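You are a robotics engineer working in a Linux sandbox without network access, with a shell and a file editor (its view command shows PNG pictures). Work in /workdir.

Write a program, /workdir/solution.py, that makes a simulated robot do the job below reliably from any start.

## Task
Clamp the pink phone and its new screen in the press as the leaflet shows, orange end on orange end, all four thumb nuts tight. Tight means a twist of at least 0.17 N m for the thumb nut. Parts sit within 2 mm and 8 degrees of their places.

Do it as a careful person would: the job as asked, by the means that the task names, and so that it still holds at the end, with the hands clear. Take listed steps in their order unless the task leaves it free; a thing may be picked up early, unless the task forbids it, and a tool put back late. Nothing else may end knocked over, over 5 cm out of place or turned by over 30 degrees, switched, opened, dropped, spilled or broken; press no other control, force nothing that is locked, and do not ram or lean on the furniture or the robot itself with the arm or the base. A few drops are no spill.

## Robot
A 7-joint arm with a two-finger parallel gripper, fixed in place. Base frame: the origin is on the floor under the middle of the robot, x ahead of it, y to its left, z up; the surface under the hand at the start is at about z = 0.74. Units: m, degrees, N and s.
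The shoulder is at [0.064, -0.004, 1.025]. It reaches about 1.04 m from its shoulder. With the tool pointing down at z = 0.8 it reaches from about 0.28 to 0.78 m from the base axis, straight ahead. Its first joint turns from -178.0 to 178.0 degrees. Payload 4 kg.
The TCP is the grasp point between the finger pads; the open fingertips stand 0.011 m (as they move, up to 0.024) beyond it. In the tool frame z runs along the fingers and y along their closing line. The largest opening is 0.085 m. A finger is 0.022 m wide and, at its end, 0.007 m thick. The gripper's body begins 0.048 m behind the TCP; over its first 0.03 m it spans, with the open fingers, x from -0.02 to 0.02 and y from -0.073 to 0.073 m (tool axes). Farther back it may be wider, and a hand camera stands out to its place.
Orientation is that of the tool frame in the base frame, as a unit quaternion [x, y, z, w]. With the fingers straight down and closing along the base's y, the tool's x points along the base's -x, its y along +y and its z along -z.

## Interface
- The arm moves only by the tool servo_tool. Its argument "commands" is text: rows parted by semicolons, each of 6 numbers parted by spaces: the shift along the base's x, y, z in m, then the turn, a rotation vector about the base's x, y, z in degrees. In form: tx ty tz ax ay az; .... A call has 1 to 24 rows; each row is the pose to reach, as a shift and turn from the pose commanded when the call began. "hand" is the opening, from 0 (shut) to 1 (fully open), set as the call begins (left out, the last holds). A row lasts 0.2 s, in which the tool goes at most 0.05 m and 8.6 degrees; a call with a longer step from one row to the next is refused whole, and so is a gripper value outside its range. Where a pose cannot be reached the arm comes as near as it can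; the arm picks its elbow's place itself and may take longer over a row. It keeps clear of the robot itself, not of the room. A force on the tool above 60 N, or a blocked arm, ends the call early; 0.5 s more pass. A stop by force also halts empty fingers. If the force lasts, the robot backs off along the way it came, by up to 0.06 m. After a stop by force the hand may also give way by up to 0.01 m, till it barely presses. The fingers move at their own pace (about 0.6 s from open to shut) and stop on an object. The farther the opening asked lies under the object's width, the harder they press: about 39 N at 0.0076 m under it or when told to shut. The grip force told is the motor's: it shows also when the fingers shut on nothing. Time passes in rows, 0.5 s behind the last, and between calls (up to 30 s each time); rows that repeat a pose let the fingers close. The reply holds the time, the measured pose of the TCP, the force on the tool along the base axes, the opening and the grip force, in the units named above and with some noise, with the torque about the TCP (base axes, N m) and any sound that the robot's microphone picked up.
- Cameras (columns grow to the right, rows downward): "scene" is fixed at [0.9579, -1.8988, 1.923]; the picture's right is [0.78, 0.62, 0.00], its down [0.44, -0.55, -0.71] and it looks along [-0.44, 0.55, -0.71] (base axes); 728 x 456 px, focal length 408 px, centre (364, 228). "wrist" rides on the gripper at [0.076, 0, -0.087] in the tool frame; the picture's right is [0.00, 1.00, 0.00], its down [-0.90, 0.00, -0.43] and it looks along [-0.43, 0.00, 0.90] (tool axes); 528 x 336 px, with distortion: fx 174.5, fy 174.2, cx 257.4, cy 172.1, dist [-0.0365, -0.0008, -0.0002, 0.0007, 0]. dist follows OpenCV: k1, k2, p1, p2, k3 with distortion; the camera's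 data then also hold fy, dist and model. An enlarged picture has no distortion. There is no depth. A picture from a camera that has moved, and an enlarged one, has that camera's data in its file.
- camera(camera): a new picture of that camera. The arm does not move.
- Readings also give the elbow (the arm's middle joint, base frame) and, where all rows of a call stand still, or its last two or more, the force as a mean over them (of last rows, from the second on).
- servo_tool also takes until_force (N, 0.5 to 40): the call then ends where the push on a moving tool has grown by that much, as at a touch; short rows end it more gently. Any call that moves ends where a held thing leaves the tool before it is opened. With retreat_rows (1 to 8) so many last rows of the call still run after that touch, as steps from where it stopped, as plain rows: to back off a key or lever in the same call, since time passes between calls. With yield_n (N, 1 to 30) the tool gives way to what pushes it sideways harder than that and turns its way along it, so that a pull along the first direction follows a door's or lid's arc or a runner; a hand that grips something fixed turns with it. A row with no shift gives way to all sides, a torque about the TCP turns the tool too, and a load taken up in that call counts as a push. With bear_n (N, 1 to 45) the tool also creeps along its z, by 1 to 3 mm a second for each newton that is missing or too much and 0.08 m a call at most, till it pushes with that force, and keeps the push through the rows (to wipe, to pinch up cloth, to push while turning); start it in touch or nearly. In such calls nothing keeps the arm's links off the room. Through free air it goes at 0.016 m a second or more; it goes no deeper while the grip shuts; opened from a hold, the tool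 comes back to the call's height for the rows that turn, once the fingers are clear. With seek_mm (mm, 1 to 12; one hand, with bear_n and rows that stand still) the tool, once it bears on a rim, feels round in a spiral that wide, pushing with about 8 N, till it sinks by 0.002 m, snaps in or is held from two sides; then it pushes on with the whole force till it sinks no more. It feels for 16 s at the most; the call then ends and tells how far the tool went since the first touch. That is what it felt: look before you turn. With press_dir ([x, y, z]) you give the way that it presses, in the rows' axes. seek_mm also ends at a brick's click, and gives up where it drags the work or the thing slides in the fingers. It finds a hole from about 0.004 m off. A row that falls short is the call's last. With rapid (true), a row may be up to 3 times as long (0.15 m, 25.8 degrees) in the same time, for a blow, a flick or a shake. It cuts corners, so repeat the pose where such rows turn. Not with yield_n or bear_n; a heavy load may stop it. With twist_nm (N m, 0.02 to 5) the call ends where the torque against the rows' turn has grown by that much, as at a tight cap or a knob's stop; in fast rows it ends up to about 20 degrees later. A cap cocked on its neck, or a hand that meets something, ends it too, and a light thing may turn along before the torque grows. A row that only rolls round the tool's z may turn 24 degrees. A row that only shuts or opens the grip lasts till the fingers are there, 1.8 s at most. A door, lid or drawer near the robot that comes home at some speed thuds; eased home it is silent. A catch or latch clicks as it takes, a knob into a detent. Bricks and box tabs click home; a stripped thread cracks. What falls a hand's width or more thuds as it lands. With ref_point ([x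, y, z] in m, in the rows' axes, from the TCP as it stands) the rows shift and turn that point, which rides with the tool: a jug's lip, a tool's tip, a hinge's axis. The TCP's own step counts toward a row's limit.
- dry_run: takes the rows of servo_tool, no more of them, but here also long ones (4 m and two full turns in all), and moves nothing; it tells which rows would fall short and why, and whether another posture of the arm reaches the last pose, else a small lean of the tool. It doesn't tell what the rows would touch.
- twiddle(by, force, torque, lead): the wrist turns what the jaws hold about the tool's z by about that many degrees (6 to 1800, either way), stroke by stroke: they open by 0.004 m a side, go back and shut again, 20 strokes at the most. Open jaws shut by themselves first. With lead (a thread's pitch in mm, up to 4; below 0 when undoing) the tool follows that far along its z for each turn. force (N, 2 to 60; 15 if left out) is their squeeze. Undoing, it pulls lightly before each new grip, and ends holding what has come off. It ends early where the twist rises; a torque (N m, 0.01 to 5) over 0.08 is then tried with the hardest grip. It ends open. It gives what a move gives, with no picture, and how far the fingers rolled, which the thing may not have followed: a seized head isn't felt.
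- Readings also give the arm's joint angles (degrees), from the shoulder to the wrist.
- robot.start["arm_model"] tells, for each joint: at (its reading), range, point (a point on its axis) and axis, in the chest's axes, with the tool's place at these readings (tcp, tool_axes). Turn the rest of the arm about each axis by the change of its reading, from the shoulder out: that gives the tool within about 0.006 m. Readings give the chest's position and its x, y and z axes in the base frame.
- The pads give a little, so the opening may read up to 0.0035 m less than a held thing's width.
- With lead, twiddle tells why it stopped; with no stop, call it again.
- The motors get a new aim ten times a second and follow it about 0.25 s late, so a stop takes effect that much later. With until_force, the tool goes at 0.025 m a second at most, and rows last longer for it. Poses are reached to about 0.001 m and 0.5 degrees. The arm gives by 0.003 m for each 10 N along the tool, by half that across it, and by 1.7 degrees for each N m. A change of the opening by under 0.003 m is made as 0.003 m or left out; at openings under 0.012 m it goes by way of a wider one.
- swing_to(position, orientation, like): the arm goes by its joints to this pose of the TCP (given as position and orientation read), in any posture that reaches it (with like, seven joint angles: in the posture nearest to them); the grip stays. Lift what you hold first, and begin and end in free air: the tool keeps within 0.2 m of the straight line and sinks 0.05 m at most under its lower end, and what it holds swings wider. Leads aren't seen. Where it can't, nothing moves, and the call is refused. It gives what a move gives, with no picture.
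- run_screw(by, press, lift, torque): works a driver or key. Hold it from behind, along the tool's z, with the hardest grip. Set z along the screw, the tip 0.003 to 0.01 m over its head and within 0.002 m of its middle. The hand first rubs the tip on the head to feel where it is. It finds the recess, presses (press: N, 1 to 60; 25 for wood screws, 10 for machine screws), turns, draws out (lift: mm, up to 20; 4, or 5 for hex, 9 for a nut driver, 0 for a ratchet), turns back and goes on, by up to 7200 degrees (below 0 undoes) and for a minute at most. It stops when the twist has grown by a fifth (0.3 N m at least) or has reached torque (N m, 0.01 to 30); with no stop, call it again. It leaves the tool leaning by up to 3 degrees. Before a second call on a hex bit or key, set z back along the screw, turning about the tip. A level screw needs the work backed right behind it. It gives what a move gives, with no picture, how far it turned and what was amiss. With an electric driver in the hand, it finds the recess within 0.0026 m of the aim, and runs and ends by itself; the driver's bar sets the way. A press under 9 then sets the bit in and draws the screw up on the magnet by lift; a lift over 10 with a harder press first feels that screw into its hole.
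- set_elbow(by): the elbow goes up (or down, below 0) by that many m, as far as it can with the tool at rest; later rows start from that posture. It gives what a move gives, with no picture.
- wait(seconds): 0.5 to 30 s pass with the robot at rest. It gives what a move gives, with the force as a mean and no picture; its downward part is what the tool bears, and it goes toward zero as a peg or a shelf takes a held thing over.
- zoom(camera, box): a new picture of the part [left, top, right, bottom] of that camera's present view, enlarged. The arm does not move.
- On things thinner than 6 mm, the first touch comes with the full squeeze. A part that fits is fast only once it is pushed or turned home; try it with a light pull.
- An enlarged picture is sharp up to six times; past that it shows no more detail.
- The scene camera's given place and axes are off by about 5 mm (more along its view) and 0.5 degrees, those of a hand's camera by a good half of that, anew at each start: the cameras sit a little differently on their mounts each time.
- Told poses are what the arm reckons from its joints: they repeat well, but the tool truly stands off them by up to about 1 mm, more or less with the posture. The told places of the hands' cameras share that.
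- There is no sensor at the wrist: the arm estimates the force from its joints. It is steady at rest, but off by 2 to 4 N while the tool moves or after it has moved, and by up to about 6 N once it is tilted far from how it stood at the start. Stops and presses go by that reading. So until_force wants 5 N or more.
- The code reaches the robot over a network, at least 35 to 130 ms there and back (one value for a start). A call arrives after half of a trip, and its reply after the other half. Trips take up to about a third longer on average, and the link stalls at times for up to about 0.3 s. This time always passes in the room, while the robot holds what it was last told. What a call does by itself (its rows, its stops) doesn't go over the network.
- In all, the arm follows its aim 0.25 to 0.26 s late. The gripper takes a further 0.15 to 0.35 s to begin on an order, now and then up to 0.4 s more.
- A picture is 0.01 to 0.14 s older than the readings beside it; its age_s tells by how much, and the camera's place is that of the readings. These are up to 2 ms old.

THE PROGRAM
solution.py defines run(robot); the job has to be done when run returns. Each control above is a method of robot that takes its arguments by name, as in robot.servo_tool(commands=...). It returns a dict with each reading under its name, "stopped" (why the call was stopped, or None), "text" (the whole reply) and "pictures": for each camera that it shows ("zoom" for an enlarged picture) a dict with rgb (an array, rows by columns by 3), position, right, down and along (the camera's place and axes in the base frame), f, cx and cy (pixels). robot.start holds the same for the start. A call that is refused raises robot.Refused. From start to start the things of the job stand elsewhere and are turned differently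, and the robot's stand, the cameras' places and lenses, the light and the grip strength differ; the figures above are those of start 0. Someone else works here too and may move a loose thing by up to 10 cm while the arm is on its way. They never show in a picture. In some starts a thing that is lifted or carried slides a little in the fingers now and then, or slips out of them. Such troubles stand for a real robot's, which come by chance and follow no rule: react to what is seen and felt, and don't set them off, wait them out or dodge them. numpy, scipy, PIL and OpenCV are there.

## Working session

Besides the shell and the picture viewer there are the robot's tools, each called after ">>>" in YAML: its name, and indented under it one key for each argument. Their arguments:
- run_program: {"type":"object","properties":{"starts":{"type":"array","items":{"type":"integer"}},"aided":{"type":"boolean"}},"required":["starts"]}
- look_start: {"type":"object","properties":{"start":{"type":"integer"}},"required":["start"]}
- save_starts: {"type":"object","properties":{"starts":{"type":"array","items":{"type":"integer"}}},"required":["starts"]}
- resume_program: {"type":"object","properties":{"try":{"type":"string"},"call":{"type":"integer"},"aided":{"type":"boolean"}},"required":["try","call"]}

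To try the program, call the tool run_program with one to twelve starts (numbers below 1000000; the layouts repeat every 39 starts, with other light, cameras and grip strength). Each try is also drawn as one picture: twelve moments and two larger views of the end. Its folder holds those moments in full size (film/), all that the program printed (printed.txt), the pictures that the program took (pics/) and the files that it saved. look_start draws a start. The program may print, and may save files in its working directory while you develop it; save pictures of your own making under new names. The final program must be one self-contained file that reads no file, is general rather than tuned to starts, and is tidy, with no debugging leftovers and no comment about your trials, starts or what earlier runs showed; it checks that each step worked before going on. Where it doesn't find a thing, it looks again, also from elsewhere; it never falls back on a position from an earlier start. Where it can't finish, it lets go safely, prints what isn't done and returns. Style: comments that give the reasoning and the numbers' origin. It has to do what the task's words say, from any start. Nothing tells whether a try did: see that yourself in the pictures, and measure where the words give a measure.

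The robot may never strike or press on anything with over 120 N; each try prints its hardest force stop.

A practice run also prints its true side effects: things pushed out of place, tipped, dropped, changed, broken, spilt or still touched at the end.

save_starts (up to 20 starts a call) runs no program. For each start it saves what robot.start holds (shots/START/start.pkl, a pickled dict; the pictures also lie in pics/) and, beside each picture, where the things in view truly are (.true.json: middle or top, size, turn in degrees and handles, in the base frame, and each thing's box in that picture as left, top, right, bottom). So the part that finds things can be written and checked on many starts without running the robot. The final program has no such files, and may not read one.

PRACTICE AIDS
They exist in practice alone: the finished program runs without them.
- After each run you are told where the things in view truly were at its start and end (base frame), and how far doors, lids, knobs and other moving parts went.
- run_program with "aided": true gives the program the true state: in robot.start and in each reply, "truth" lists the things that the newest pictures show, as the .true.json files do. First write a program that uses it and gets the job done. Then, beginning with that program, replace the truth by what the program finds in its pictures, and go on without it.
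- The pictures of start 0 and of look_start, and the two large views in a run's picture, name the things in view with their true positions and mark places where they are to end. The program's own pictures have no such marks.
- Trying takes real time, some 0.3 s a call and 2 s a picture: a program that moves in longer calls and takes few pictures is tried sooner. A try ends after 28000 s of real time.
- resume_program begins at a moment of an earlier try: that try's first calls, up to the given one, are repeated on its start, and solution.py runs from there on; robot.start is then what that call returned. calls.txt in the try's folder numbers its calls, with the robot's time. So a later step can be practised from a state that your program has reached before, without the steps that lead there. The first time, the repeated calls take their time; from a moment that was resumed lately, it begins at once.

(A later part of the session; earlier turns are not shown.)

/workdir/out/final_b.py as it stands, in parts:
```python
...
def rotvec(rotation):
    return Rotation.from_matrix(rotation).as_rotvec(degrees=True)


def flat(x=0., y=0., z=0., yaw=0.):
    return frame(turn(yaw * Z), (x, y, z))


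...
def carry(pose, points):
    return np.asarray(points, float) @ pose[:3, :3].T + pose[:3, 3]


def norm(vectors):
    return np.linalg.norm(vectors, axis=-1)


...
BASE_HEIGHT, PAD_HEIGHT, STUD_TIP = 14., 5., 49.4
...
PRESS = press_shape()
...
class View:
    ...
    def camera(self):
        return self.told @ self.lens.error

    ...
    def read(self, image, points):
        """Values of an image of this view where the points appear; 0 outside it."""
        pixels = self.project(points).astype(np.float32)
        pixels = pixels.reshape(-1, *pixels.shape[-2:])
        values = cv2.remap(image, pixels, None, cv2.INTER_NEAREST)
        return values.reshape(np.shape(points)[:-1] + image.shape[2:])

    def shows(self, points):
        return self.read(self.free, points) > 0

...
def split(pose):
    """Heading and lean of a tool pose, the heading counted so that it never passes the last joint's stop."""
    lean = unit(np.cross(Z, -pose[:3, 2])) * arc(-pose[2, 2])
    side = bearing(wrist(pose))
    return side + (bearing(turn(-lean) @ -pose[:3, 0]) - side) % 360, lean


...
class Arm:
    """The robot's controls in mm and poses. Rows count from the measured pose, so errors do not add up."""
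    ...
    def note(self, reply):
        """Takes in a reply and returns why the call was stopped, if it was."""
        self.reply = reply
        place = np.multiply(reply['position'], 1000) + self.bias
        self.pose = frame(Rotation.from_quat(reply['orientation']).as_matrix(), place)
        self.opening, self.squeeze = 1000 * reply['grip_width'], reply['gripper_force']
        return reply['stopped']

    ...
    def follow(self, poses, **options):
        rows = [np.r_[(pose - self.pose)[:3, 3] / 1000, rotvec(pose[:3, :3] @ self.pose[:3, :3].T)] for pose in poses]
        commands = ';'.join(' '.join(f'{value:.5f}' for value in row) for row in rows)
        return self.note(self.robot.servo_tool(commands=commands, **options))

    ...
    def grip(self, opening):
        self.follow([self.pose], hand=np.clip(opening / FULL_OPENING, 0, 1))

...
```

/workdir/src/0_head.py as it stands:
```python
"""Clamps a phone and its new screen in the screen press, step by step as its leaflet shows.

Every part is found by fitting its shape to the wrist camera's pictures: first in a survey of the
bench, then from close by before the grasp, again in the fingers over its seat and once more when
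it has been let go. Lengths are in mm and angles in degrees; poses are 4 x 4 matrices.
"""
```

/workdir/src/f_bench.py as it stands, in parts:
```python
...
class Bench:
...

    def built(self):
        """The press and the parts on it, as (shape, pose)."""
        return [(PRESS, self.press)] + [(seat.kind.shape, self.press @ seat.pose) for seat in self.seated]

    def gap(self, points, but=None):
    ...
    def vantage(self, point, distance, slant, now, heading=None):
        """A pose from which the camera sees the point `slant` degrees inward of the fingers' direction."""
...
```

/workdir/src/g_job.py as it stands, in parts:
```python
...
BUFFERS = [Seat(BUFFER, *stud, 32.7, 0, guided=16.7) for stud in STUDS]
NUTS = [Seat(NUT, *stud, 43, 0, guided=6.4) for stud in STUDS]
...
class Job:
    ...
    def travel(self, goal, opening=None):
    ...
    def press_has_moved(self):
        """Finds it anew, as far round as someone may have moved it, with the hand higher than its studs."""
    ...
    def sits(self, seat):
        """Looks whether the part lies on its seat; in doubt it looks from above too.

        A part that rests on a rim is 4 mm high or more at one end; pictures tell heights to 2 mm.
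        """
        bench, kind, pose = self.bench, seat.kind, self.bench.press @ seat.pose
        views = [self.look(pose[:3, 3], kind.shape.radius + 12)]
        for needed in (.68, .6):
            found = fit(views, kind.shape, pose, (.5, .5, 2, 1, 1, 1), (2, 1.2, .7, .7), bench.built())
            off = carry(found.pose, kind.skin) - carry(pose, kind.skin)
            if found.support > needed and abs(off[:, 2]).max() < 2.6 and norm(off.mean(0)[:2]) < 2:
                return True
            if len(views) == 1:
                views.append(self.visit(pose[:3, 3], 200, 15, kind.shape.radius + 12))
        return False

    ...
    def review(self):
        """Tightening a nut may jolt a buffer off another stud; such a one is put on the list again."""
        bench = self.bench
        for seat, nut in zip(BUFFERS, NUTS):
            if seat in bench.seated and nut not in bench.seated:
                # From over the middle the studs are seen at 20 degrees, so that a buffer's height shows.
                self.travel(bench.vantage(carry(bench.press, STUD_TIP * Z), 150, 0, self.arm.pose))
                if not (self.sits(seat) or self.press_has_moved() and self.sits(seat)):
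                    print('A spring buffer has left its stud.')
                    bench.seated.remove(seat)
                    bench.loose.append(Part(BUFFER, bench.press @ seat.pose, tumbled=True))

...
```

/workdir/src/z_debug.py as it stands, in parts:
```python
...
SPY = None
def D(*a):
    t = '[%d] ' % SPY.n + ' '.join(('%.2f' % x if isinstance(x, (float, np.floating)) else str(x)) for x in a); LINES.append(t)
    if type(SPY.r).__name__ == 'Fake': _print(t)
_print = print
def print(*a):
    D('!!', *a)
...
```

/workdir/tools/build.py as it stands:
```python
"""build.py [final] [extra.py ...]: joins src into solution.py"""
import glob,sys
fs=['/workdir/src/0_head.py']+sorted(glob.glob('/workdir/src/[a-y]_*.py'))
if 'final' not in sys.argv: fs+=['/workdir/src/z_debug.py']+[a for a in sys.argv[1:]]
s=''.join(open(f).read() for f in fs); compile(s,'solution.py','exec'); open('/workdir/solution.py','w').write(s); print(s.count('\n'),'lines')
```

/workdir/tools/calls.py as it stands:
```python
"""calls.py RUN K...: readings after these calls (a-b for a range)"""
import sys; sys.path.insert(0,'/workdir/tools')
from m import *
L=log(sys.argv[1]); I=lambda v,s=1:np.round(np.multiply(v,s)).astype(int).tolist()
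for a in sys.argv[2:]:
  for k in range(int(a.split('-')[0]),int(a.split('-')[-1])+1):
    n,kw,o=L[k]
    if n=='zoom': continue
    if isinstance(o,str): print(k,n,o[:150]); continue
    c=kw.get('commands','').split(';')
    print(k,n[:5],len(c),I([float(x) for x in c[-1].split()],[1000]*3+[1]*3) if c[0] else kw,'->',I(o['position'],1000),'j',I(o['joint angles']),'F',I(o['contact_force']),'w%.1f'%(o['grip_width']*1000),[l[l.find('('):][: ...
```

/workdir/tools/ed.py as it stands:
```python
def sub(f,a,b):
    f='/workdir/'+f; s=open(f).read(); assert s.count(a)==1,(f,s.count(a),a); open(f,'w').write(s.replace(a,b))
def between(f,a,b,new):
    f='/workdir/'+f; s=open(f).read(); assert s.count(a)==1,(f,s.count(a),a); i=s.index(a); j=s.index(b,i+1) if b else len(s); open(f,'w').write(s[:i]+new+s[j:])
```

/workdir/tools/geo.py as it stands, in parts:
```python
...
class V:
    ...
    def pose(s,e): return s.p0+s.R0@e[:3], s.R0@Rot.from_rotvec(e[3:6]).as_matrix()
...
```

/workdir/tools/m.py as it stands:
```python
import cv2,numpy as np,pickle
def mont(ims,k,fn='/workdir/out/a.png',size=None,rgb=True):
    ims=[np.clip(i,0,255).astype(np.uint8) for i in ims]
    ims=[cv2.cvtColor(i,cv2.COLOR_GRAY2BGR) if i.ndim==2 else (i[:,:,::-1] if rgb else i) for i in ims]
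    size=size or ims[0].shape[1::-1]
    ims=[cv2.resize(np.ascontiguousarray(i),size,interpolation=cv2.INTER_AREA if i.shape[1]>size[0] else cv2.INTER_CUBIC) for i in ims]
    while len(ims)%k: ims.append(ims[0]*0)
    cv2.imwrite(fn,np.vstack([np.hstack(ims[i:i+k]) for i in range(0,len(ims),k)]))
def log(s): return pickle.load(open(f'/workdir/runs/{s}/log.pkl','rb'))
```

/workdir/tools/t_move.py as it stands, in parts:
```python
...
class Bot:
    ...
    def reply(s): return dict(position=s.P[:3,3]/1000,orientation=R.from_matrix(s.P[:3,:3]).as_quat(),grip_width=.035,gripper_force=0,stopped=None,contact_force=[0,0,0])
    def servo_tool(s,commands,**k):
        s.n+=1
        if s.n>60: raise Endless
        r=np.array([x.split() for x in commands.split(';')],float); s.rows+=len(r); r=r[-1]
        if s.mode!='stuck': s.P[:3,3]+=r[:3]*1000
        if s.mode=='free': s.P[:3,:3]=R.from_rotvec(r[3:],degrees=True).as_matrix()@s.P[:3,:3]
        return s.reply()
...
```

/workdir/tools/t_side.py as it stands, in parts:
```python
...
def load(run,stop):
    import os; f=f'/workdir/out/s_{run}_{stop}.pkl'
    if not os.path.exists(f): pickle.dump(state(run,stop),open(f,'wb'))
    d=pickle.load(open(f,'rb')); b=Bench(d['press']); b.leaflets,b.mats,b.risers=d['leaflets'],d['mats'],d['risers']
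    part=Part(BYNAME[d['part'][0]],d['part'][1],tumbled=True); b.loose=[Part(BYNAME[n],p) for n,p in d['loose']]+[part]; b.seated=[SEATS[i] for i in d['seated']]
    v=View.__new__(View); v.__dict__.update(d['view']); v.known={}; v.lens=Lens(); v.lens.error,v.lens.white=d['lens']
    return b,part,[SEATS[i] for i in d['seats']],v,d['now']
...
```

```bash
cd /workdir; cut -c1-220 runs/052_start219/dev.txt | head -50; python3 tools/calls.py 052_start219 1-40 2>&1 | cut -c1-200 | head -50
```

```text
[0]   twiddle 321.00 4 [491.8 401.4 828.6] [-0.3, 0.0, -0.6]
[4]  SITS thumb nut False 0.00 [0. 0. 0.] err [-2.4  0.6  0.2] tilt 0/0
[8]  SITS buffer False 0.00 [0. 0. 0.] err [-1.3  1.4 -0.1] tilt 0/0
[11]   SOUND heard: thud, thud
[15]  SITS buffer False 0.00 [0. 0. 0.] err [-0.8 -0.1 -0.1] tilt 0/0
[15] !! A spring buffer has left its stud.
[19]  SITS buffer False 0.00 [0. 0. 0.] err [-2.  -1.8 -0.1] tilt 0/0
[23] !! A spring buffer has left its stud.
[27]  SITS buffer False 0.00 [0. 0. 0.] err [ 49.1 -52.5  -0.1] tilt 0/0
[31] !! A spring buffer has left its stud.
[37] bias [-0.51 -0.67  0.  ]
[40]  locate buffer 1 0.96 raw z 0.00 tilt 3.93 err [-2.  -0.2  2.1] tilt 4/0
[41]  SITS buffer True 1.00 [-0.94 -0.28  1.34] err [-0.8 -0.1 -0.1] tilt 0/0
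[44]  locate buffer 1 0.93 raw z 0.00 tilt 3.72 err [-1.8 -1.1  2.6] tilt 4/0
[45]  SITS buffer True 1.00 [0.48 0.54 1.35] err [-2.  -1.8 -0.1] tilt 0/0
[48] !! A step has failed: the buffer is not where it was.
[51] stock [] mats 530 leaf [[-188, 160, 232, 167], [472, 159, 616, 161]]
[72] stock [] mats 530 leaf [[-188, 160, 232, 167], [472, 159, 616, 161]]
[72] !! A step has failed: no buffer is in sight.
[94] stock [] mats 530 leaf [[-188, 160, 232, 167], [472, 159, 616, 161]]
[94] !! A step has failed: no buffer is in sight.
[116] stock [] mats 530 leaf [[-188, 160, 232, 167], [472, 159, 616, 161]]
[116] !! A step has failed: no buffer is in sight.
[138] stock [] mats 530 leaf [[-188, 160, 232, 167], [472, 159, 616, 161]]
[138] !! A step has failed: no buffer is in sight.
[160] stock [] mats 530 leaf [[-188, 160, 232, 167], [472, 159, 616, 161]]
[160] !! A step has failed: no buffer is in sight.
[182] stock [] mats 530 leaf [[-188, 160, 232, 167], [472, 159, 616, 161]]
[182] !! A step has failed: no buffer is in sight.
[204] stock [] mats 530 leaf [[-188, 160, 232, 167], [472, 159, 616, 161]]
[204] !! A step has failed: no buffer is in sight.
[226] stock [] mats 530 leaf [[-188, 160, 232, 167], [472, 159, 616, 161]]
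[226] !! A step has failed: no buffer is in sight.
[248] stock [] mats 530 leaf [[-188, 160, 232, 167], [472, 159, 616, 161]]
[248] !! A step has failed: no buffer is in sight.
[270] stock [] mats 530 leaf [[-188, 160, 232, 167], [472, 159, 616, 161]]
[270] !! A step has failed: no buffer is in sight.
[292] stock [] mats 530 leaf [[-188, 160, 232, 167], [472, 159, 616, 161]]
[292] !! A step has failed: no buffer is in sight.
[292] !! Traceback (most recent call last):
  File "solution.py", line 1908, in run
    try: _run(SPY)
         ~~~~^^^^^
  File "solution.py", line 1926, in _run
    j.work(); j.leave()
    ~~~~~~^^
  File "solution.py", line 1900, in work
    try: _work(j)
         ~~~~~^^^
  File "solution.py", line 1806, in work
1 servo 3 [0, 0, 45, 0, 0, 0] -> [492, 401, 874] j [52, 47, 18, 69, -14, 66, -94] F [0, 0, -1] w35.6 
3 servo 18 [-38, -36, 27, -3, -17, 103] -> [453, 365, 901] j [36, 30, -10, 97, 8, 38, -7] F [0, 1, -1] w35.6 
5 servo 6 [-73, -29, -34, -11, 11, 3] -> [381, 336, 866] j [39, 33, -11, 98, 8, 49, -7] F [0, 1, 0] w35.6 
7 servo 6 [27, 75, 22, 11, -9, 3] -> [408, 412, 888] j [42, 32, -11, 98, 10, 37, -8] F [-1, 0, -2] w35.6 
9 servo 12 [-90, -8, 82, -12, 15, -50] -> [318, 405, 970] j [57, 30, 0, 80, -1, 75, -56] F [0, 0, 0] w35.6 
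11 servo 15 [128, -128, 0, 6, 6, 89] -> [446, 277, 970] j [24, 31, -19, 81, 11, 75, 45] F [0, 0, 0] w35.6 
14 servo 11 [-38, 133, -81, 17, -10, -40] -> [408, 410, 889] j [44, 31, -8, 98, 7, 36, -6] F [-1, 0, -2] w35.6 
16 servo 6 [-27, -75, -22, -11, 10, -4] -> [381, 334, 867] j [41, 32, -8, 99, 6, 49, -5] F [0, 0, -1] w35.6 
18 servo 6 [-39, 8, 21, 11, -10, 4] -> [342, 342, 888] j [44, 22, -9, 116, 8, 29, -8] F [1, 0, -1] w35.6 
20 servo 12 [-24, 60, 82, -11, 15, -50] -> [318, 402, 970] j [58, 30, 2, 81, -2, 74, -55] F [0, 0, 0] w35.6 
22 servo 15 [128, -127, 0, 5, 6, 89] -> [447, 274, 970] j [26, 31, -16, 81, 9, 74, 47] F [-1, 0, 0] w35.6 
24 servo 6 [-12, 39, -103, 3, -4, 1] -> [435, 314, 867] j [30, 36, -15, 92, 11, 53, 42] F [-1, 0, 0] w35.6 
26 servo 12 [-47, -18, 22, 14, -6, -49] -> [389, 296, 888] j [39, 21, -3, 116, 2, 28, -2] F [1, 1, -2] w35.6 
28 servo 11 [-70, 106, 82, -10, 16, -42] -> [318, 402, 969] j [60, 30, 6, 81, -4, 75, -53] F [0, 0, 1] w35.6 
30 servo 15 [129, -127, 0, 6, 6, 90] -> [448, 274, 971] j [29, 30, -11, 81, 6, 74, 50] F [0, 1, 0] w35.6 
32 servo 21 [-85, 186, -25, -3, -6, -135] -> [362, 461, 946] j [67, 38, 20, 73, -13, 72, -92] F [0, 1, -1] w35.6 
34 servo 15 [12, -130, 8, 0, 6, 90] -> [375, 330, 954] j [45, 28, -2, 87, 0, 70, -2] F [0, 0, 0] w35.6 
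36 servo 15 [130, -12, -8, 6, 0, 90] -> [505, 318, 947] j [24, 38, -21, 73, 14, 71, 90] F [0, 0, 0] w35.6 
38 servo 2 [0, 0, 0, 0, 0, 0] -> [504, 318, 947] j [24, 38, -21, 73, 14, 71, 90] F [0, 0, 0] w35.6 
39 servo 5 [-5, 81, -42, 0, 0, 4] -> [500, 399, 904] j [32, 47, -21, 64, 16, 72, 87] F [0, 0, 0] w25.6 
```

```bash
cd /workdir; python3 - <<'E'
exec(open('tools/ed.py').read())
f='src/g_job.py'
sub(f,'''        """Tightening a nut may jolt a buffer off another stud; such a one is put on the list again."""
        bench = self.bench
        for seat, nut in zip(BUFFERS, NUTS):
            if seat in bench.seated and nut not in bench.seated:
                # From over the middle the studs are seen at 20 degrees, so that a buffer's height shows.
                self.travel(bench.vantage(carry(bench.press, STUD_TIP * Z), 150, 0, self.arm.pose))
                if not (self.sits(seat) or self.press_has_moved() and self.sits(seat)):
                    print('A spring buffer has left its stud.')
''','''        """Tightening a nut may jolt a buffer off another stud; such a one is put on the list again."""
        bench = self.bench
        for seat, nut in zip(BUFFERS, NUTS):
            if seat in bench.seated and nut not in bench.seated:
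                # From over the middle the studs are seen at 20 degrees, so that a buffer's height shows.
                self.travel(bench.vantage(carry(bench.press, STUD_TIP * Z), 150, 0, self.arm.pose))
                if not (self.sits(seat) or self.press_has_moved() and self.sits(seat)):
                    print('A buffer has left its stud.')
''')
sub(f,'''(2, 1.2, .7, .7), bench.built())''','''(2, 1.2, .7, .7), bench.built(but=seat))''')
sub('src/f_bench.py','''    def built(self):
        """The press and the parts on it, as (shape, pose)."""
        return [(PRESS, self.press)] + [(seat.kind.shape, self.press @ seat.pose) for seat in self.seated]
''','''    def built(self, but=None):
        """The press and the parts on it, as (shape, pose)."""
        parts = [(seat.kind.shape, self.press @ seat.pose) for seat in self.seated if seat is not but]
        return [(PRESS, self.press)] + parts
''')
E
cat > out/_sh.py <<'E'
import pickle,glob,numpy as np
rows=[]
for f in sorted(glob.glob('runs/0[2-4]*/log.pkl')):
    L=pickle.load(open(f,'rb'))
    if not any(l[0]=='twiddle' for l in L): continue
    prev=None
    for k,(n,kw,o) in enumerate(L):
        if isinstance(o,str) or not o.get('truth'): continue
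        T=o['truth']
        if n=='twiddle' and prev is not None and kw['by']>0:
            A=[t for t in prev if t['name']=='spring buffer']; B=[t for t in T if t['name']=='spring buffer']
            pa=[t for t in prev if 'press base' in t['name']]; pb=[t for t in T if 'press base' in t['name']]
            dp=np.linalg.norm(np.subtract(pa[0]['centre'],pb[0]['centre']))*1000 if pa and pb else np.nan
            dy=(pb[0]['yaw']-pa[0]['yaw']) if pa and pb else np.nan
            ys=[]
            for a in A:
                if not B: continue
                b=min(B,key=lambda b:np.linalg.norm(np.subtract(a['centre'],b['centre'])))
                ys.append(((b['yaw']-a['yaw']+180)%360-180, round(1000*np.linalg.norm(np.subtract(a['centre'],b['centre'])))))
            rows.append((f.split('/')[1],k,kw['torque'],bool(o['stopped']),o['fingers rolled'],dp,dy,ys))
        prev=T
pickle.dump(rows,open('out/shake.pkl','wb'))
for last in (False,True):
    R=[r for r in rows if r[3]==last]
    m=np.array([max([abs(y[0]) for y in r[7]],default=0) for r in R]); dp=np.array([r[5] for r in R])
    print('stopped',last,len(R),'yaw change pct',np.percentile(m,[50,75,90,97,100]),'press shift',np.nanpercentile(dp,[50,75,90,97,100]).round(1))
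for r in rows:
    if max([abs(y[0]) for y in r[7]],default=0)>25 or r[5]>2.5: print(r)
E
python3 out/_sh.py 2>&1 | cut -c1-200 | head -70
```

```text
Traceback (most recent call last):
  File "/workdir/out/_sh.py", line 20, in <module>
    rows.append((f.split('/')[1],k,kw['torque'],bool(o['stopped']),o['fingers rolled'],dp,dy,ys))
                                   ~~^^^^^^^^^^
KeyError: 'torque'
```

```bash
cd /workdir; sed -i "s/kw\['torque'\]/kw.get('torque')/" out/_sh.py; python3 out/_sh.py 2>&1 | cut -c1-200 | head -70
```

```text
stopped False 437 yaw change pct [  0.   0.   0.   1. 133.] press shift [0. 0. 0. 0. 0.]
stopped True 231 yaw change pct [ 0.   0.   1.   1.1 13. ] press shift [ 0.   0.   0.   2.6 23.9]
('023_start23', 459, 0.34, False, 900.0, nan, nan, [(0.0, 0), (-118.0, 0), (0.0, 0)])
('023_start23', 462, 0.34, False, 900.0, nan, nan, [(0.0, 0), (51.0, 1), (0.0, 0)])
('023_start23', 463, 0.34, False, 900.0, nan, nan, [(0.0, 0), (-127.0, 0), (0.0, 0)])
('023_start23', 464, 0.238, False, 900.0, nan, nan, [(0.0, 0), (-133.0, 0), (0.0, 0)])
('023_start23', 465, 0.238, False, 900.0, nan, nan, [(0.0, 0), (-71.0, 0), (0.0, 0)])
('040_start205', 10, 0.34, True, 420.0, np.float64(23.853720883753148), 1.0, [(1.0, 23), (0.0, 25), (1.0, 24)])
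```

```bash
cd /workdir; cat > out/_t.py <<'E'
def _show(tag, r):
    T = r.get('truth') or []
    _print(tag, np.round(np.multiply(r['position'], 1000), 1), 'F', r['contact_force'], 'T', r['ft_torque'], 'w', r['grip_width'], r['gripper_force'], r.get('fingers rolled'), r.get('strokes'), (r['stopped'] or '')[:60], 'j7', r['joint angles'][6], 't', r['time_s'])
    _print('    ', [(t['name'][-4:], *[round(1000 * c) for c in t['centre']], t['yaw'], t['tilt']) for t in T if any(w in t['name'] for w in ('buffer', 'base', 'bar')) or 'nut' in t['name'] and t['centre'][2] > .78])
def _run(robot):
    _show('start', robot.start)
    _show('tw', robot.twiddle(by=900, lead=1, torque=.34))
    _show('pic', robot.camera(camera='wrist'))
E
python3 tools/build.py out/_t.py
```

```text
1922 lines
```

>>> resume_program:
  try: "049_start219"
  call: 276
  aided: true

```text
start 219: the program ran to its end; ended at 597 s after 2 calls; force stops 0; side effects: none; picture: runs/053_start219/film.png
truly, at the start (base frame, m): corner block middle [0.541, 0.289, 0.754], turned -20.0 degrees; corner block middle [0.286, 0.358, 0.749], turned -146.0 degrees; corner block middle [0.643, 0.13, 0.752], turned 133.0 degrees; corner block middle [0.617, 0.184, 0.754], turned 34.0 degrees; open pink phone middle [0.197, 0.445, 0.755], turned -45.0 degrees; new glass screen middle [0.264, 0.512, 0.753], turned -45.0 degrees; pressure plate middle [0.331, 0.579, 0.757], turned -45.0 degrees; clamp bar middle [0.621, 0.27, 0.756], turned -45.0 degrees; clamp bar middle [0.66, 0.309, 0.756], turned -45.0 degrees; spring buffer middle [0.306, 0.326, 0.745], turned 47.0 degrees; spring buffer middle [0.562, 0.13, 0.75], turned -28.0 degrees; spring buffer middle [0.261, 0.319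, 0.745], turned -2.0 degrees; thumb nut middle [0.381, 0.277, 0.747], turned -149.0 degrees; thumb nut middle [0.502, 0.036, 0.747], turned -154.0 degrees; thumb nut middle [0.432, 0.239, 0.75], turned 78.0 degrees; thumb nut middle [0.393, 0.169, 0.747], turned 33.0 degrees
truly, at the end (base frame, m): corner block middle [0.458, 0.324, 0.764], turned -135.0 degrees; corner block middle [0.503, 0.37, 0.764], turned -47.0 degrees; open pink phone middle [0.435, 0.394, 0.762], turned -45.0 degrees; new glass screen middle [0.435, 0.393, 0.767], turned -45.0 degrees; pressure plate middle [0.435, 0.393, 0.774], turned -45.0 degrees; clamp bar middle [0.46, 0.368, 0.783], turned 45.0 degrees; clamp bar middle [0.41, 0.418, 0.783], turned 45.0 degrees; spring buffer middle [0.493, 0.4, 0.792], turned 45.0 degrees; spring buffer middle [0.442, 0.452, 0.792], turned -10.0 degrees; spring buffer middle [0.427, 0.334, 0.792], turned -1.0 degrees; spring buffer middle [0.376, 0.384, 0.792], turned -135.0 degrees; thumb nut middle [0.381, 0.277, 0.747], turned -149.0 degrees; thumb nut middle [0.493, 0.4, 0.804], turned -163.0 degrees; thumb nut middle [0.393, 0.169, 0.747], turned 33.0 degrees; screen press base middle [0.435, 0.393, 0.772], turned -45.0 degrees; press leaflet middle [0.633, 0.558, 0.873], turned -44.0 degrees
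start [492.5 399.7 829.2] F [-0.4, 0.5, -0.9] T [-0.25, -0.04, -0.25] w 0.0356 0.2 None None  j7 -162.0 t 558.0
     [(' bar', 460, 368, 783, 45.0, 0), (' bar', 409, 418, 783, 45.0, 0), ('ffer', 493, 400, 792, 45.0, 0), ('ffer', 442, 452, 792, -10.0, 0), ('ffer', 427, 334, 792, -1.0, 0), (' nut', 493, 400, 805, 167.0, 0), ('base', 435, 393, 772, -45.0, 0)]
tw [492.1 400.5 828.2] F [-0.4, -0.3, 0.7] T [0.04, -0.09, 0.0] w 0.0356 0.1 322.0 4 the twist at the wrist rose to the torque asked for j7 -94.3 t 596.6
     [(' bar', 460, 368, 783, 45.0, 0), (' bar', 410, 418, 783, 45.0, 0), ('ffer', 493, 400, 792, 45.0, 0), ('ffer', 442, 452, 792, -10.0, 0), ('ffer', 427, 334, 792, -1.0, 0), (' nut', 493, 400, 804, -163.0, 0), ('base', 435, 393, 772, -45.0, 0)]
cpu 0 mishaps 1 ['[2] !! Traceback (most recent call last):\n  File "solution.p']
```

```bash
cd /workdir; cat > out/_t.py <<'E'
def _st(r):
    T = r.get('truth') or []
    return np.array([(*[round(1000 * c) for c in t['centre']], t['yaw'], t['tilt']) for t in T if any(w in t['name'] for w in ('buffer', 'base', 'bar'))])
def _run(robot):
    a = _st(robot.start); out = []
    for k in range(40):
        time.sleep(.013 * (k % 7))
        r = robot.twiddle(by=900, lead=1, torque=.34); b = _st(r)
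        d = b - a if b.shape == a.shape else np.array([[99] * 5]); a = b
        nut = [t['yaw'] for t in r['truth'] if 'nut' in t['name'] and t['centre'][2] > .78]
        D(k, r['fingers rolled'], r['strokes'], nut, np.round(np.multiply(r['position'], 1000), 1), abs(d).max(0), (r['stopped'] or '')[:40])
        out.append(int(abs(d).max()))
        if abs(d[:, :3]).max() > 3: _print(k, d); break
        z = r['position'][2]
        r = robot.twiddle(by=-200 - 17 * (k % 9), lead=-1, force=40)
        D('   undo', r['fingers rolled'], r['strokes'], [t['yaw'] for t in r['truth'] if 'nut' in t['name'] and t['centre'][2] > .78], r['grip_width'], r['position'])
        p = np.subtract((.4925, .3997, .8292), r['position'])
        robot.servo_tool(commands='%f %f %f 0 0 0' % tuple(p), hand=.42)
    _print(out)
E
python3 tools/build.py out/_t.py
```

```text
1933 lines
```

>>> resume_program:
  try: "049_start219"
  call: 276
  aided: true

```text
start 219: the program ran to its end; ended at 597 s after 1 calls; force stops 0; side effects: none; picture: runs/054_start219/film.png
truly, at the start (base frame, m): corner block middle [0.541, 0.289, 0.754], turned -20.0 degrees; corner block middle [0.286, 0.358, 0.749], turned -146.0 degrees; corner block middle [0.643, 0.13, 0.752], turned 133.0 degrees; corner block middle [0.617, 0.184, 0.754], turned 34.0 degrees; open pink phone middle [0.197, 0.445, 0.755], turned -45.0 degrees; new glass screen middle [0.264, 0.512, 0.753], turned -45.0 degrees; pressure plate middle [0.331, 0.579, 0.757], turned -45.0 degrees; clamp bar middle [0.621, 0.27, 0.756], turned -45.0 degrees; clamp bar middle [0.66, 0.309, 0.756], turned -45.0 degrees; spring buffer middle [0.306, 0.326, 0.745], turned 47.0 degrees; spring buffer middle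 [0.562, 0.13, 0.75], turned -28.0 degrees; spring buffer middle [0.261, 0.319, 0.745], turned -2.0 degrees; thumb nut middle [0.381, 0.277, 0.747], turned -149.0 degrees; thumb nut middle [0.502, 0.036, 0.747], turned -154.0 degrees; thumb nut middle [0.432, 0.239, 0.75], turned 78.0 degrees; thumb nut middle [0.393, 0.169, 0.747], turned 33.0 degrees
truly, at the end (base frame, m): corner block middle [0.459, 0.325, 0.764], turned -135.0 degrees; corner block middle [0.504, 0.37, 0.764], turned -47.0 degrees; open pink phone middle [0.435, 0.393, 0.762], turned -45.0 degrees; new glass screen middle [0.435, 0.393, 0.767], turned -44.0 degrees; pressure plate middle [0.435, 0.393, 0.774], turned -45.0 degrees; clamp bar middle [0.461, 0.368, 0.783], turned 45.0 degrees; clamp bar middle [0.41, 0.418, 0.783], turned 45.0 degrees; spring buffer middle [0.494, 0.4, 0.792], turned 45.0 degrees; spring buffer middle [0.442, 0.452, 0.792], turned -9.0 degrees; spring buffer middle [0.425, 0.33, 0.804], turned -70.0 degrees; spring buffer middle [0.376, 0.384, 0.792], turned -135.0 degrees; thumb nut middle [0.381, 0.277, 0.747], turned -149.0 degrees; thumb nut middle [0.494, 0.401, 0.804], turned -163.0 degrees; thumb nut middle [0.393, 0.169, 0.747], turned 33.0 degrees; screen press base middle [0.435, 0.393, 0.772], turned -45.0 degrees; press leaflet middle [0.633, 0.558, 0.873], turned -44.0 degrees
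0 [[  1.   0.   0.   0.   0.]
 [  1.   0.   0.   0.   0.]
 [  1.   0.   0.   0.   0.]
 [  0.   0.   0.   1.   0.]
 [ -3.  -5.  11. -60.  13.]
 [  0.   0.   0.   0.   0.]]
[60]
cpu 0 mishaps 0 []
```

```bash
cd /workdir; cut -c1-150 runs/054_start219/dev.txt | grep -v stopped | head -50
```

```text
[1] 0 321.00 4 [-163.0] [491.6 401.2 828.7] [ 3.  5. 11. 60. 13.] the twist at the wrist rose to the torqu
```

```bash
cd /workdir; cat > out/_t.py <<'E'
def _show(tag, r):
    T = r.get('truth') or []
    _print(tag, np.round(np.multiply(r['position'], 1000), 1), r['contact_force'], r.get('fingers rolled'), r.get('strokes'), (r['stopped'] or '')[:30], np.round(r['joint angles']).astype(int), r['time_s'],
      [(*[round(1000 * c) for c in t['centre']], t['yaw'], t['tilt']) for t in T if ('buffer' in t['name'] and t['centre'][1] < .35) or 'base' in t['name'] or 'nut' in t['name'] and t['centre'][2] > .78])
def _run(robot):
    _show('soft', robot.twiddle(by=900, lead=1, torque=.07))
    _show('hard', robot.twiddle(by=900, lead=1, torque=.34))
    _show('shut', robot.servo_tool(commands='0 0 .04 0 0 0'))
    _show('shut', robot.servo_tool(commands='0 0 0 0 0 0', hand=0))
    _print(SPY.log[-1][2]['gripper_force'])
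E
python3 tools/build.py out/_t.py
```

```text
1924 lines
```

>>> resume_program:
  try: "049_start219"
  call: 276
  aided: true

```text
start 219: the program ran to its end; ended at 614 s after 4 calls; force stops 0; side effects: none; picture: runs/055_start219/film.png
truly, at the start (base frame, m): corner block middle [0.541, 0.289, 0.754], turned -20.0 degrees; corner block middle [0.286, 0.358, 0.749], turned -146.0 degrees; corner block middle [0.643, 0.13, 0.752], turned 133.0 degrees; corner block middle [0.617, 0.184, 0.754], turned 34.0 degrees; open pink phone middle [0.197, 0.445, 0.755], turned -45.0 degrees; new glass screen middle [0.264, 0.512, 0.753], turned -45.0 degrees; pressure plate middle [0.331, 0.579, 0.757], turned -45.0 degrees; clamp bar middle [0.621, 0.27, 0.756], turned -45.0 degrees; clamp bar middle [0.66, 0.309, 0.756], turned -45.0 degrees; spring buffer middle [0.306, 0.326, 0.745], turned 47.0 degrees; spring buffer middle [0.562, 0.13, 0.75], turned -28.0 degrees; spring buffer middle [0.261, 0.319, 0.745], turned -2.0 degrees; thumb nut middle [0.381, 0.277, 0.747], turned -149.0 degrees; thumb nut middle [0.502, 0.036, 0.747], turned -154.0 degrees; thumb nut middle [0.432, 0.239, 0.75], turned 78.0 degrees; thumb nut middle [0.393, 0.169, 0.747], turned 33.0 degrees
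truly, at the end (base frame, m): corner block middle [0.458, 0.324, 0.764], turned -135.0 degrees; corner block middle [0.503, 0.37, 0.764], turned -47.0 degrees; corner block middle [0.411, 0.461, 0.764], turned 45.0 degrees; open pink phone middle [0.435, 0.394, 0.762], turned -45.0 degrees; new glass screen middle [0.435, 0.393, 0.767], turned -45.0 degrees; pressure plate middle [0.435, 0.393, 0.774], turned -45.0 degrees; clamp bar middle [0.46, 0.368, 0.783], turned 45.0 degrees; clamp bar middle [0.409, 0.418, 0.783], turned 45.0 degrees; spring buffer middle [0.442, 0.452, 0.792], turned -10.0 degrees; spring buffer middle [0.427, 0.334, 0.792], turned 0.0 degrees; thumb nut middle [0.381, 0.277, 0.747], turned -149.0 degrees; thumb nut middle [0.502, 0.036, 0.747], turned -154.0 degrees; thumb nut middle [0.493, 0.4, 0.804], turned -163.0 degrees; thumb nut middle [0.393, 0.169, 0.747], turned 33.0 degrees; screen press base middle [0.435, 0.393, 0.772], turned -45.0 degrees; press leaflet middle [0.633, 0.558, 0.873], turned -44.0 degrees
soft [491.9 400.6 828.6] [0.2, 0.0, -1.2] 295.0 4 the twist at the wrist rose to [ 47  50   9  71  -8  60 -67] 598.1 [(427, 334, 792, 0.0, 0), (493, 400, 804, -140.0, 0), (435, 393, 772, -45.0, 0)]
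hard [491.9 400.3 828.8] [0.3, -0.9, -0.9] 27.0 2 the twist at the wrist rose to [ 44  49   2  71  -2  60 -42] 611.9 [(427, 334, 792, 0.0, 0), (493, 400, 804, -163.0, 0), (435, 393, 772, -45.0, 0)]
shut [492.5 400.  868.6] [0.2, -0.6, 0.8] None None  [ 44  47   2  69  -2  65 -42] 612.6 [(427, 334, 792, 0.0, 0), (493, 400, 804, -163.0, 0), (435, 393, 772, -45.0, 0)]
shut [492.7 400.  868.8] [-0.3, 0.3, 0.0] None None  [ 44  47   2  69  -2  65 -42] 614.0 [(427, 334, 792, 0.0, 0), (493, 400, 804, -163.0, 0), (435, 393, 772, -45.0, 0)]
21.1
cpu 0 mishaps 0 []
```

```bash
cd /workdir
cat > out/_t.py <<'E'
def _st(r):
    T = r.get('truth') or []
    return np.array([(*[round(1000 * c) for c in t['centre']], t['yaw'], t['tilt']) for t in T if any(w in t['name'] for w in ('buffer', 'base', 'bar'))])
def _nut(r): return [t for t in r['truth'] if 'nut' in t['name'] and t['centre'][2] > .78][0]
def _run(robot):
    a = _st(robot.start); off = np.subtract(robot.start['position'], _nut(robot.start)['centre'])
    for k in range(36):
        ask = (.22, .34, .26, .34, .18, .30)[k % 6]
        r = robot.twiddle(by=900, lead=1, torque=ask); b = _st(r)
        d = abs(b - a).max(0) if b.shape == a.shape else 99; a = b
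        line = [ask, r['fingers rolled'], r['strokes'], _nut(r)['yaw'], d, (r['stopped'] or '')[-22:], 't', r['time_s']]
        r = robot.twiddle(by=-60 - 23 * (k % 7), lead=-1, force=40); b = _st(r)
        d = abs(b - a).max(0) if b.shape == a.shape else 99; a = b
        D('TRIAL', *line, '| undo', _nut(r)['yaw'], d, r['time_s'])
        robot.servo_tool(commands='0 0 0 0 0 0', hand=.42)
        p = np.r_[np.add(_nut(r)['centre'], off)[:2], .8290] - r['position']
        robot.servo_tool(commands='%f %f %f 0 0 0' % tuple(p))
E
python3 tools/build.py out/_t.py
```

```text
1931 lines
```

>>> resume_program:
  try: "049_start219"
  call: 276
  aided: true

```text
start 219: the program ran to its end; ended at 2068 s after 144 calls; force stops 0; side effects: none; picture: runs/056_start219/film.png
truly, at the start (base frame, m): corner block middle [0.541, 0.289, 0.754], turned -20.0 degrees; corner block middle [0.286, 0.358, 0.749], turned -146.0 degrees; corner block middle [0.643, 0.13, 0.752], turned 133.0 degrees; corner block middle [0.617, 0.184, 0.754], turned 34.0 degrees; open pink phone middle [0.197, 0.445, 0.755], turned -45.0 degrees; new glass screen middle [0.264, 0.512, 0.753], turned -45.0 degrees; pressure plate middle [0.331, 0.579, 0.757], turned -45.0 degrees; clamp bar middle [0.621, 0.27, 0.756], turned -45.0 degrees; clamp bar middle [0.66, 0.309, 0.756], turned -45.0 degrees; spring buffer middle [0.306, 0.326, 0.745], turned 47.0 degrees; spring buffer middle [0.562, 0.13, 0.75], turned -28.0 degrees; spring buffer middle [0.261, 0.319, 0.745], turned -2.0 degrees; thumb nut middle [0.381, 0.277, 0.747], turned -149.0 degrees; thumb nut middle [0.502, 0.036, 0.747], turned -154.0 degrees; thumb nut middle [0.432, 0.239, 0.75], turned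 78.0 degrees; thumb nut middle [0.393, 0.169, 0.747], turned 33.0 degrees
truly, at the end (base frame, m): corner block middle [0.458, 0.324, 0.764], turned -135.0 degrees; corner block middle [0.504, 0.369, 0.764], turned -47.0 degrees; corner block middle [0.366, 0.416, 0.764], turned 136.0 degrees; corner block middle [0.412, 0.461, 0.764], turned 45.0 degrees; open pink phone middle [0.435, 0.394, 0.762], turned -45.0 degrees; new glass screen middle [0.435, 0.393, 0.767], turned -45.0 degrees; pressure plate middle [0.435, 0.393, 0.774], turned -45.0 degrees; clamp bar middle [0.461, 0.368, 0.783], turned 46.0 degrees; clamp bar middle [0.41, 0.418, 0.783], turned 44.0 degrees; spring buffer middle [0.493, 0.4, 0.792], turned 47.0 degrees; spring buffer middle [0.443, 0.452, 0.792], turned -10.0 degrees; spring buffer middle [0.376, 0.385, 0.792], turned -135.0 degrees; thumb nut middle [0.494, 0.4, 0.804], turned -110.0 degrees; screen press base middle [0.435, 0.393, 0.772], turned -45.0 degrees; press leaflet middle [0.633, 0.558, 0.873], turned -44.0 degrees; clamp parts board middle [0.575, 0.224, 0.746], turned -45.0 degrees
cpu 2 mishaps 0 []
```

```bash
cd /workdir; grep -E 'TRIAL|Trace|Error' runs/056_start219/dev.txt | sed 's/TRIAL//; s/\.00//g; s/\. / /g; s/\.\]/]/g' | cut -c1-150
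```

```text
[2]  0.22 321 4 -157 [0 0 0 1 0] o the torque asked for t 596.60 | undo -97 [0 0 0 0 0] 610.50
[6]  0.34 162 4 -164 [0 1 0 9 0] o the torque asked for t 636.80 | undo -88 [0 0 0 0 0] 651.30
[10]  0.26 71 3 -164 [0 0 0 1 0] o the torque asked for t 666.60 | undo -63 [0 0 0 0 0] 684.40
[14]  0.34 96 3 -164 [0 0 0 0 0] o the torque asked for t 701.40 | undo -42 [0 0 0 0 0] 719.70
[18]  0.18 97 3 -151 [1 1 0 1 0] o the torque asked for t 736.50 | undo 1 [0 0 0 0 0] 763.10
[22]  0.30 147 3 -163 [0 0 0 0 0] o the torque asked for t 781.30 | undo 11 [0 0 0 0 0] 811.60
[26]  0.22 149 3 -157 [1 0 0 1 0] o the torque asked for t 830 | undo 41 [1 0 0 0 0] 861.70
[30]  0.34 380 5 -165 [1 0 0 0 0] o the torque asked for t 904.20 | undo -114 [0 0 0 0 0] 918.50
[34]  0.26 32 2 -157 [0 0 0 0 0] o the torque asked for t 933.60 | undo -74 [0 0 0 0 0] 948.40
[38]  0.34 72 3 -163 [1 1 0 4 0] o the torque asked for t 964 | undo -60 [0 0 0 0 0] 981.90
[42]  0.18 72 3 -151 [0 0 0 0 0] o the torque asked for t 997.40 | undo -23 [ 0  1  0 11  0] 1008.20
[46]  0.30 122 3 -162 [0 0 0 0 0] o the torque asked for t 1026 | undo -13 [0 0 0 1 0] 1052.30
[50]  0.22 122 3 -156 [0 0 0 1 0] o the torque asked for t 1069.80 | undo 19 [0 0 0 0 0] 1100.50
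[54]  0.34 167 3 -163 [0 0 0 0 0] o the torque asked for t 1119.30 | undo 30 [0 0 0 0 0] 1138.70
[58]  0.26 172 3 -160 [0 0 0 1 0] o the torque asked for t 1157.50 | undo -100 [0 0 0 0 0] 1171.80
[62]  0.34 300 4 -165 [0 0 0 0 0] o the torque asked for t 1201.70 | undo -87 [0 0 0 0 0] 1216.50
[66]  0.18 71 3 -162 [0 1 0 2 0] o the torque asked for t 1231.60 | undo -56 [0 0 0 0 0] 1249.10
[70]  0.30 96 3 -163 [0 0 0 0 0] o the torque asked for t 1265.90 | undo -37 [0 0 0 0 0] 1284.20
[74]  0.22 97 3 -156 [0 0 0 0 0] o the torque asked for t 1301.20 | undo -4 [0 0 0 0 0] 1320.70
[78]  0.34 147 3 -163 [0 0 0 1 0] o the torque asked for t 1338.70 | undo 7 [0 0 0 0 0] 1369
[82]  0.26 149 3 -160 [1 0 0 1 0] o the torque asked for t 1387 | undo 37 [0 0 0 1 0] 1406.40
[86]  0.34 197 3 -164 [0 0 0 1 0] o the torque asked for t 1425.20 | undo -111 [0 0 0 1 0] 1439.40
[90]  0.18 31 2 -151 [1 0 0 1 0] o the torque asked for t 1454.50 | undo -68 [0 0 0 1 0] 1475.90
[94]  0.30 72 3 -163 [0 0 0 1 0] o the torque asked for t 1491.50 | undo -61 [0 0 0 1 0] 1509
[98]  0.22 72 3 -155 [0 0 0 1 0] o the torque asked for t 1524.60 | undo -26 [0 0 0 1 0] 1542.60
[102]  0.34 122 4 -163 [0 0 0 0 0] o the torque asked for t 1568.20 | undo -16 [0 0 0 0 0] 1594.80
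[106]  0.26 122 3 -159 [0 0 0 0 0] o the torque asked for t 1612.30 | undo 15 [0 0 0 0 0] 1642.20
[110]  0.34 409 8 -166 [0 0 0 1 0] o the torque asked for t 1707.90 | undo 17 [0 0 0 0 0] 1740.70
[114]  0.18 148 3 -152 [0 0 0 1 0] o the torque asked for t 1758.70 | undo -92 [0 0 0 0 0] 1765.40
[118]  0.30 161 5 -164 [0 0 0 0 0] o the torque asked for t 1800.20 | undo -86 [0 0 0 0 0] 1815
[122]  0.22 71 3 -161 [0 0 0 0 0] o the torque asked for t 1830.50 | undo -55 [0 0 0 1 0] 1848.30
[126]  0.34 96 3 -163 [0 0 0 1 0] o the torque asked for t 1865.20 | undo -37 [0 0 0 1 0] 1883.60
[130]  0.26 98 3 -161 [0 0 0 1 0] o the torque asked for t 1900.70 | undo -11 [0 1 0 7 0] 1927.30
[134]  0.34 147 3 -163 [0 0 0 0 0] o the torque asked for t 1945.10 | undo 7 [0 0 0 0 0] 1975.50
[138]  0.18 149 3 -152 [0 0 0 1 0] o the torque asked for t 1993.60 | undo 45 [0 0 0 0 0] 2025.40
[142]  0.30 200 4 -163 [0 0 0 0 0] o the torque asked for t 2052.80 | undo -110 [0 0 0 0 0] 2067
```

```bash
cd /workdir
cat > out/_t.py <<'E'
def _nut(r): return [t for t in r['truth'] if 'nut' in t['name'] and t['centre'][2] > .78][0]
def _run(robot):
    r = robot.twiddle(by=250, lead=1); arm = Arm(robot); arm.note(r)
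    D('TRIAL start', _nut(r)['yaw'], r['joint angles'][6])
    s = -1 if r['joint angles'][6] < 0 else 1
    if r['joint angles'][6] > 40: arm.follow([arm.pose @ flat(yaw=-a) for a in range(20, 121, 20)])
    arm.grip(0); D('TRIAL grip', arm.squeeze, arm.reply['joint angles'][6]); base = arm.pose
    for k in range(1, 50):
        p = base @ flat(yaw=2 * k)
        arm.follow([p] * 4); r = arm.reply
        D('TRIAL', 2 * k, _nut(r)['yaw'], r['ft_torque'][2], round(r['joint angles'][6], 1), rotvec(p[:3, :3] @ arm.pose[:3, :3].T)[2])
E
python3 tools/build.py out/_t.py; python3 - <<'E'
import pickle,glob,numpy as np
out=[]
for f in sorted(glob.glob('/workdir/runs/0[2-4]*/log.pkl')):
    L=pickle.load(open(f,'rb'))[:30]
    F=[o['gripper_force'] for n,kw,o in L if isinstance(o,dict) and o.get('grip_width',1)<.002]
    if F: out.append((round(float(np.median(F)),1),f.split('/')[-2].split('start')[1]))
print(sorted(set(out)))
E
```

```text
1925 lines
[(16.7, '210'), (16.9, '18'), (17.2, '121'), (17.5, '86'), (17.9, '50'), (18.5, '122'), (19.2, '87'), (19.3, '205'), (19.3, '27'), (19.4, '14'), (19.4, '5'), (19.5, '14'), (20.0, '104'), (20.2, '4'), (20.3, '12'), (20.3, '35'), (20.3, '4'), (20.4, '35'), (20.6, '95'), (20.7, '32'), (20.8, '32'), (20.8, '58'), (21.1, '28'), (22.0, '82'), (22.5, '30'), (22.6, '30'), (22.9, '31'), (23.0, '31'), (23.1, '33'), (23.3, '8'), (23.4, '23'), (23.4, '95'), (23.6, '10'), (23.7, '80'), (24.0, '15'), (24.1, '28'), (24.2, '26'), (24.2, '36'), (24.3, '85'), (24.4, '36'), (24.6, '7'), (24.7, '24'), (25.0, '62'), (25.1, '60'), (25.2, '21'), (25.6, '91'), (26.3, '37'), (26.5, '37'), (27.1, '20'), (27.2, '93'), (28.2, '120'), (28.3, '29'), (28.4, '29'), (28.9, '6'), (28.9, '92'), (29.1, '17'), (29.2, '11'), (29.3, '16'), (29.6, '117'), (29.6, '13'),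 (29.8, '11'), (29.8, '22'), (30.6, '1'), (30.7, '59'), (31.0, '0'), (31.2, '11'), (31.3, '209'), (31.9, '38'), (32.0, '25'), (32.2, '38'), (33.0, '123'), (33.3, '81'), (33.7, '34'), (34.4, '19'), (34.6, '66'), (34.6, '90'), (35.3, '119'), (36.0, '118')]
```

>>> resume_program:
  try: "049_start219"
  call: 276
  aided: true

```text
start 219: the program ran to its end; ended at 655 s after 51 calls; force stops 0; side effects: sp nut2 is still touched; picture: runs/057_start219/film.png
truly, at the start (base frame, m): corner block middle [0.541, 0.289, 0.754], turned -20.0 degrees; corner block middle [0.286, 0.358, 0.749], turned -146.0 degrees; corner block middle [0.643, 0.13, 0.752], turned 133.0 degrees; corner block middle [0.617, 0.184, 0.754], turned 34.0 degrees; open pink phone middle [0.197, 0.445, 0.755], turned -45.0 degrees; new glass screen middle [0.264, 0.512, 0.753], turned -45.0 degrees; pressure plate middle [0.331, 0.579, 0.757], turned -45.0 degrees; clamp bar middle [0.621, 0.27, 0.756], turned -45.0 degrees; clamp bar middle [0.66, 0.309, 0.756], turned -45.0 degrees; spring buffer middle [0.306, 0.326, 0.745], turned 47.0 degrees; spring buffer middle [0.562, 0.13, 0.75], turned -28.0 degrees; spring buffer middle [0.261, 0.319, 0.745], turned -2.0 degrees; thumb nut middle [0.381, 0.277, 0.747], turned -149.0 degrees; thumb nut middle [0.502, 0.036, 0.747], turned -154.0 degrees; thumb nut middle [0.432, 0.239, 0.75], turned 78.0 degrees; thumb nut middle [0.393, 0.169, 0.747], turned 33.0 degrees
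truly, at the end (base frame, m): corner block middle [0.458, 0.324, 0.764], turned -135.0 degrees; corner block middle [0.503, 0.37, 0.764], turned -47.0 degrees; corner block middle [0.366, 0.416, 0.764], turned 137.0 degrees; corner block middle [0.411, 0.461, 0.764], turned 45.0 degrees; pressure plate middle [0.435, 0.393, 0.774], turned -45.0 degrees; clamp bar middle [0.46, 0.368, 0.783], turned 45.0 degrees; clamp bar middle [0.41, 0.418, 0.783], turned 45.0 degrees; spring buffer middle [0.493, 0.4, 0.792], turned 44.0 degrees; spring buffer middle [0.442, 0.452, 0.792], turned -10.0 degrees; spring buffer middle [0.427, 0.334, 0.792], turned -1.0 degrees; spring buffer middle [0.376, 0.385, 0.792], turned -135.0 degrees; thumb nut middle [0.381, 0.277, 0.747], turned -149.0 degrees; thumb nut middle [0.493, 0.4, 0.804], turned -162.0 degrees; screen press base middle [0.435, 0.393, 0.772], turned -45.0 degrees; press leaflet middle [0.633, 0.558, 0.873], turned -44.0 degrees; clamp parts board middle [0.575, 0.224, 0.746], turned -45.0 degrees
cpu 0 mishaps 0 []
```

```bash
cd /workdir; grep -E 'TRIAL|Trace|Error' runs/057_start219/dev.txt | sed 's/.*TRIAL//; s/\.00 / /g' | cut -c1-60 | paste - - -
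```

```text
 start -82 -67.50	 grip 25.70 -67.50	 2 -84 -0.28 -69.10 0.14
 4 -85 -0.02 -70.90 0.06	 6 -87 -0.16 -72.40 -0.38	 8 -89 -0.02 -74.90 0.41
 10 -91 -0.01 -75.80 -0.14	 12 -93 -0.09 -78 -0.19	 14 -94 0.01 -79.40 -0.08
 16 -96 -0.06 -81.20 -0.08	 18 -99 -0.07 -83.30 0.28	 20 -100 -0.08 -84.70 0.18
 22 -102 -0.03 -85.90 -0.33	 24 -104 -0.02 -88.40 0.28	 26 -105 -0.03 -89.80 -0.08
 28 -107 -0.09 -91.50 0.03	 30 -109 -0.13 -93.20 -0.23	 32 -111 0.14 -94.70 -0.02
 34 -113 -0.25 -97 0.29	 36 -114 -0.08 -98.50 0.04	 38 -116 0.04 -100.10 -0.14
 40 -118 -0.04 -102.10 0.18	 42 -120 -0.01 -103 -0.36	 44 -122 -0.11 -105.40 0.34
 46 -124 -0.14 -107 0.06	 48 -126 -0.31 -108.80 -0.15	 50 -128 -0.20 -110.30 0.06
 52 -129 0.07 -112.20 -0.24	 54 -132 -0.20 -114.20 0.28	 56 -133 0.02 -115.10 -0.34
 58 -136 -0.09 -117.30 0.25	 60 -137 -0.03 -119.20 -0.13	 62 -139 -0.01 -120.70 -0.02
 64 -141 -0.07 -122.40 -0.16	 66 -143 -0.05 -124.20 -0.05	 68 -145 0.02 -125.90 -0.02
 70 -146 -0.04 -127.90 0.10	 72 -148 -0.03 -129.40 -0.11	 74 -149 0.02 -131.10 0.00
 76 -151 0.18 -133 0.13	 78 -152 0.25 -134.70 -0.15	 80 -154 0.15 -136.30 -0.18
 82 -156 0.23 -138.10 0.05	 84 -156 0.18 -139.60 -0.14	 86 -158 0.06 -141.70 0.12
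 88 -159 -0.04 -143.40 -0.13	 90 -160 0.13 -145 0.12	 92 -161 0.05 -147 0.07
 94 -162 0.07 -148.60 -0.18	 96 -162 -0.10 -150.40 -0.03	 98 -162 0.02 -152.30 0.07
```

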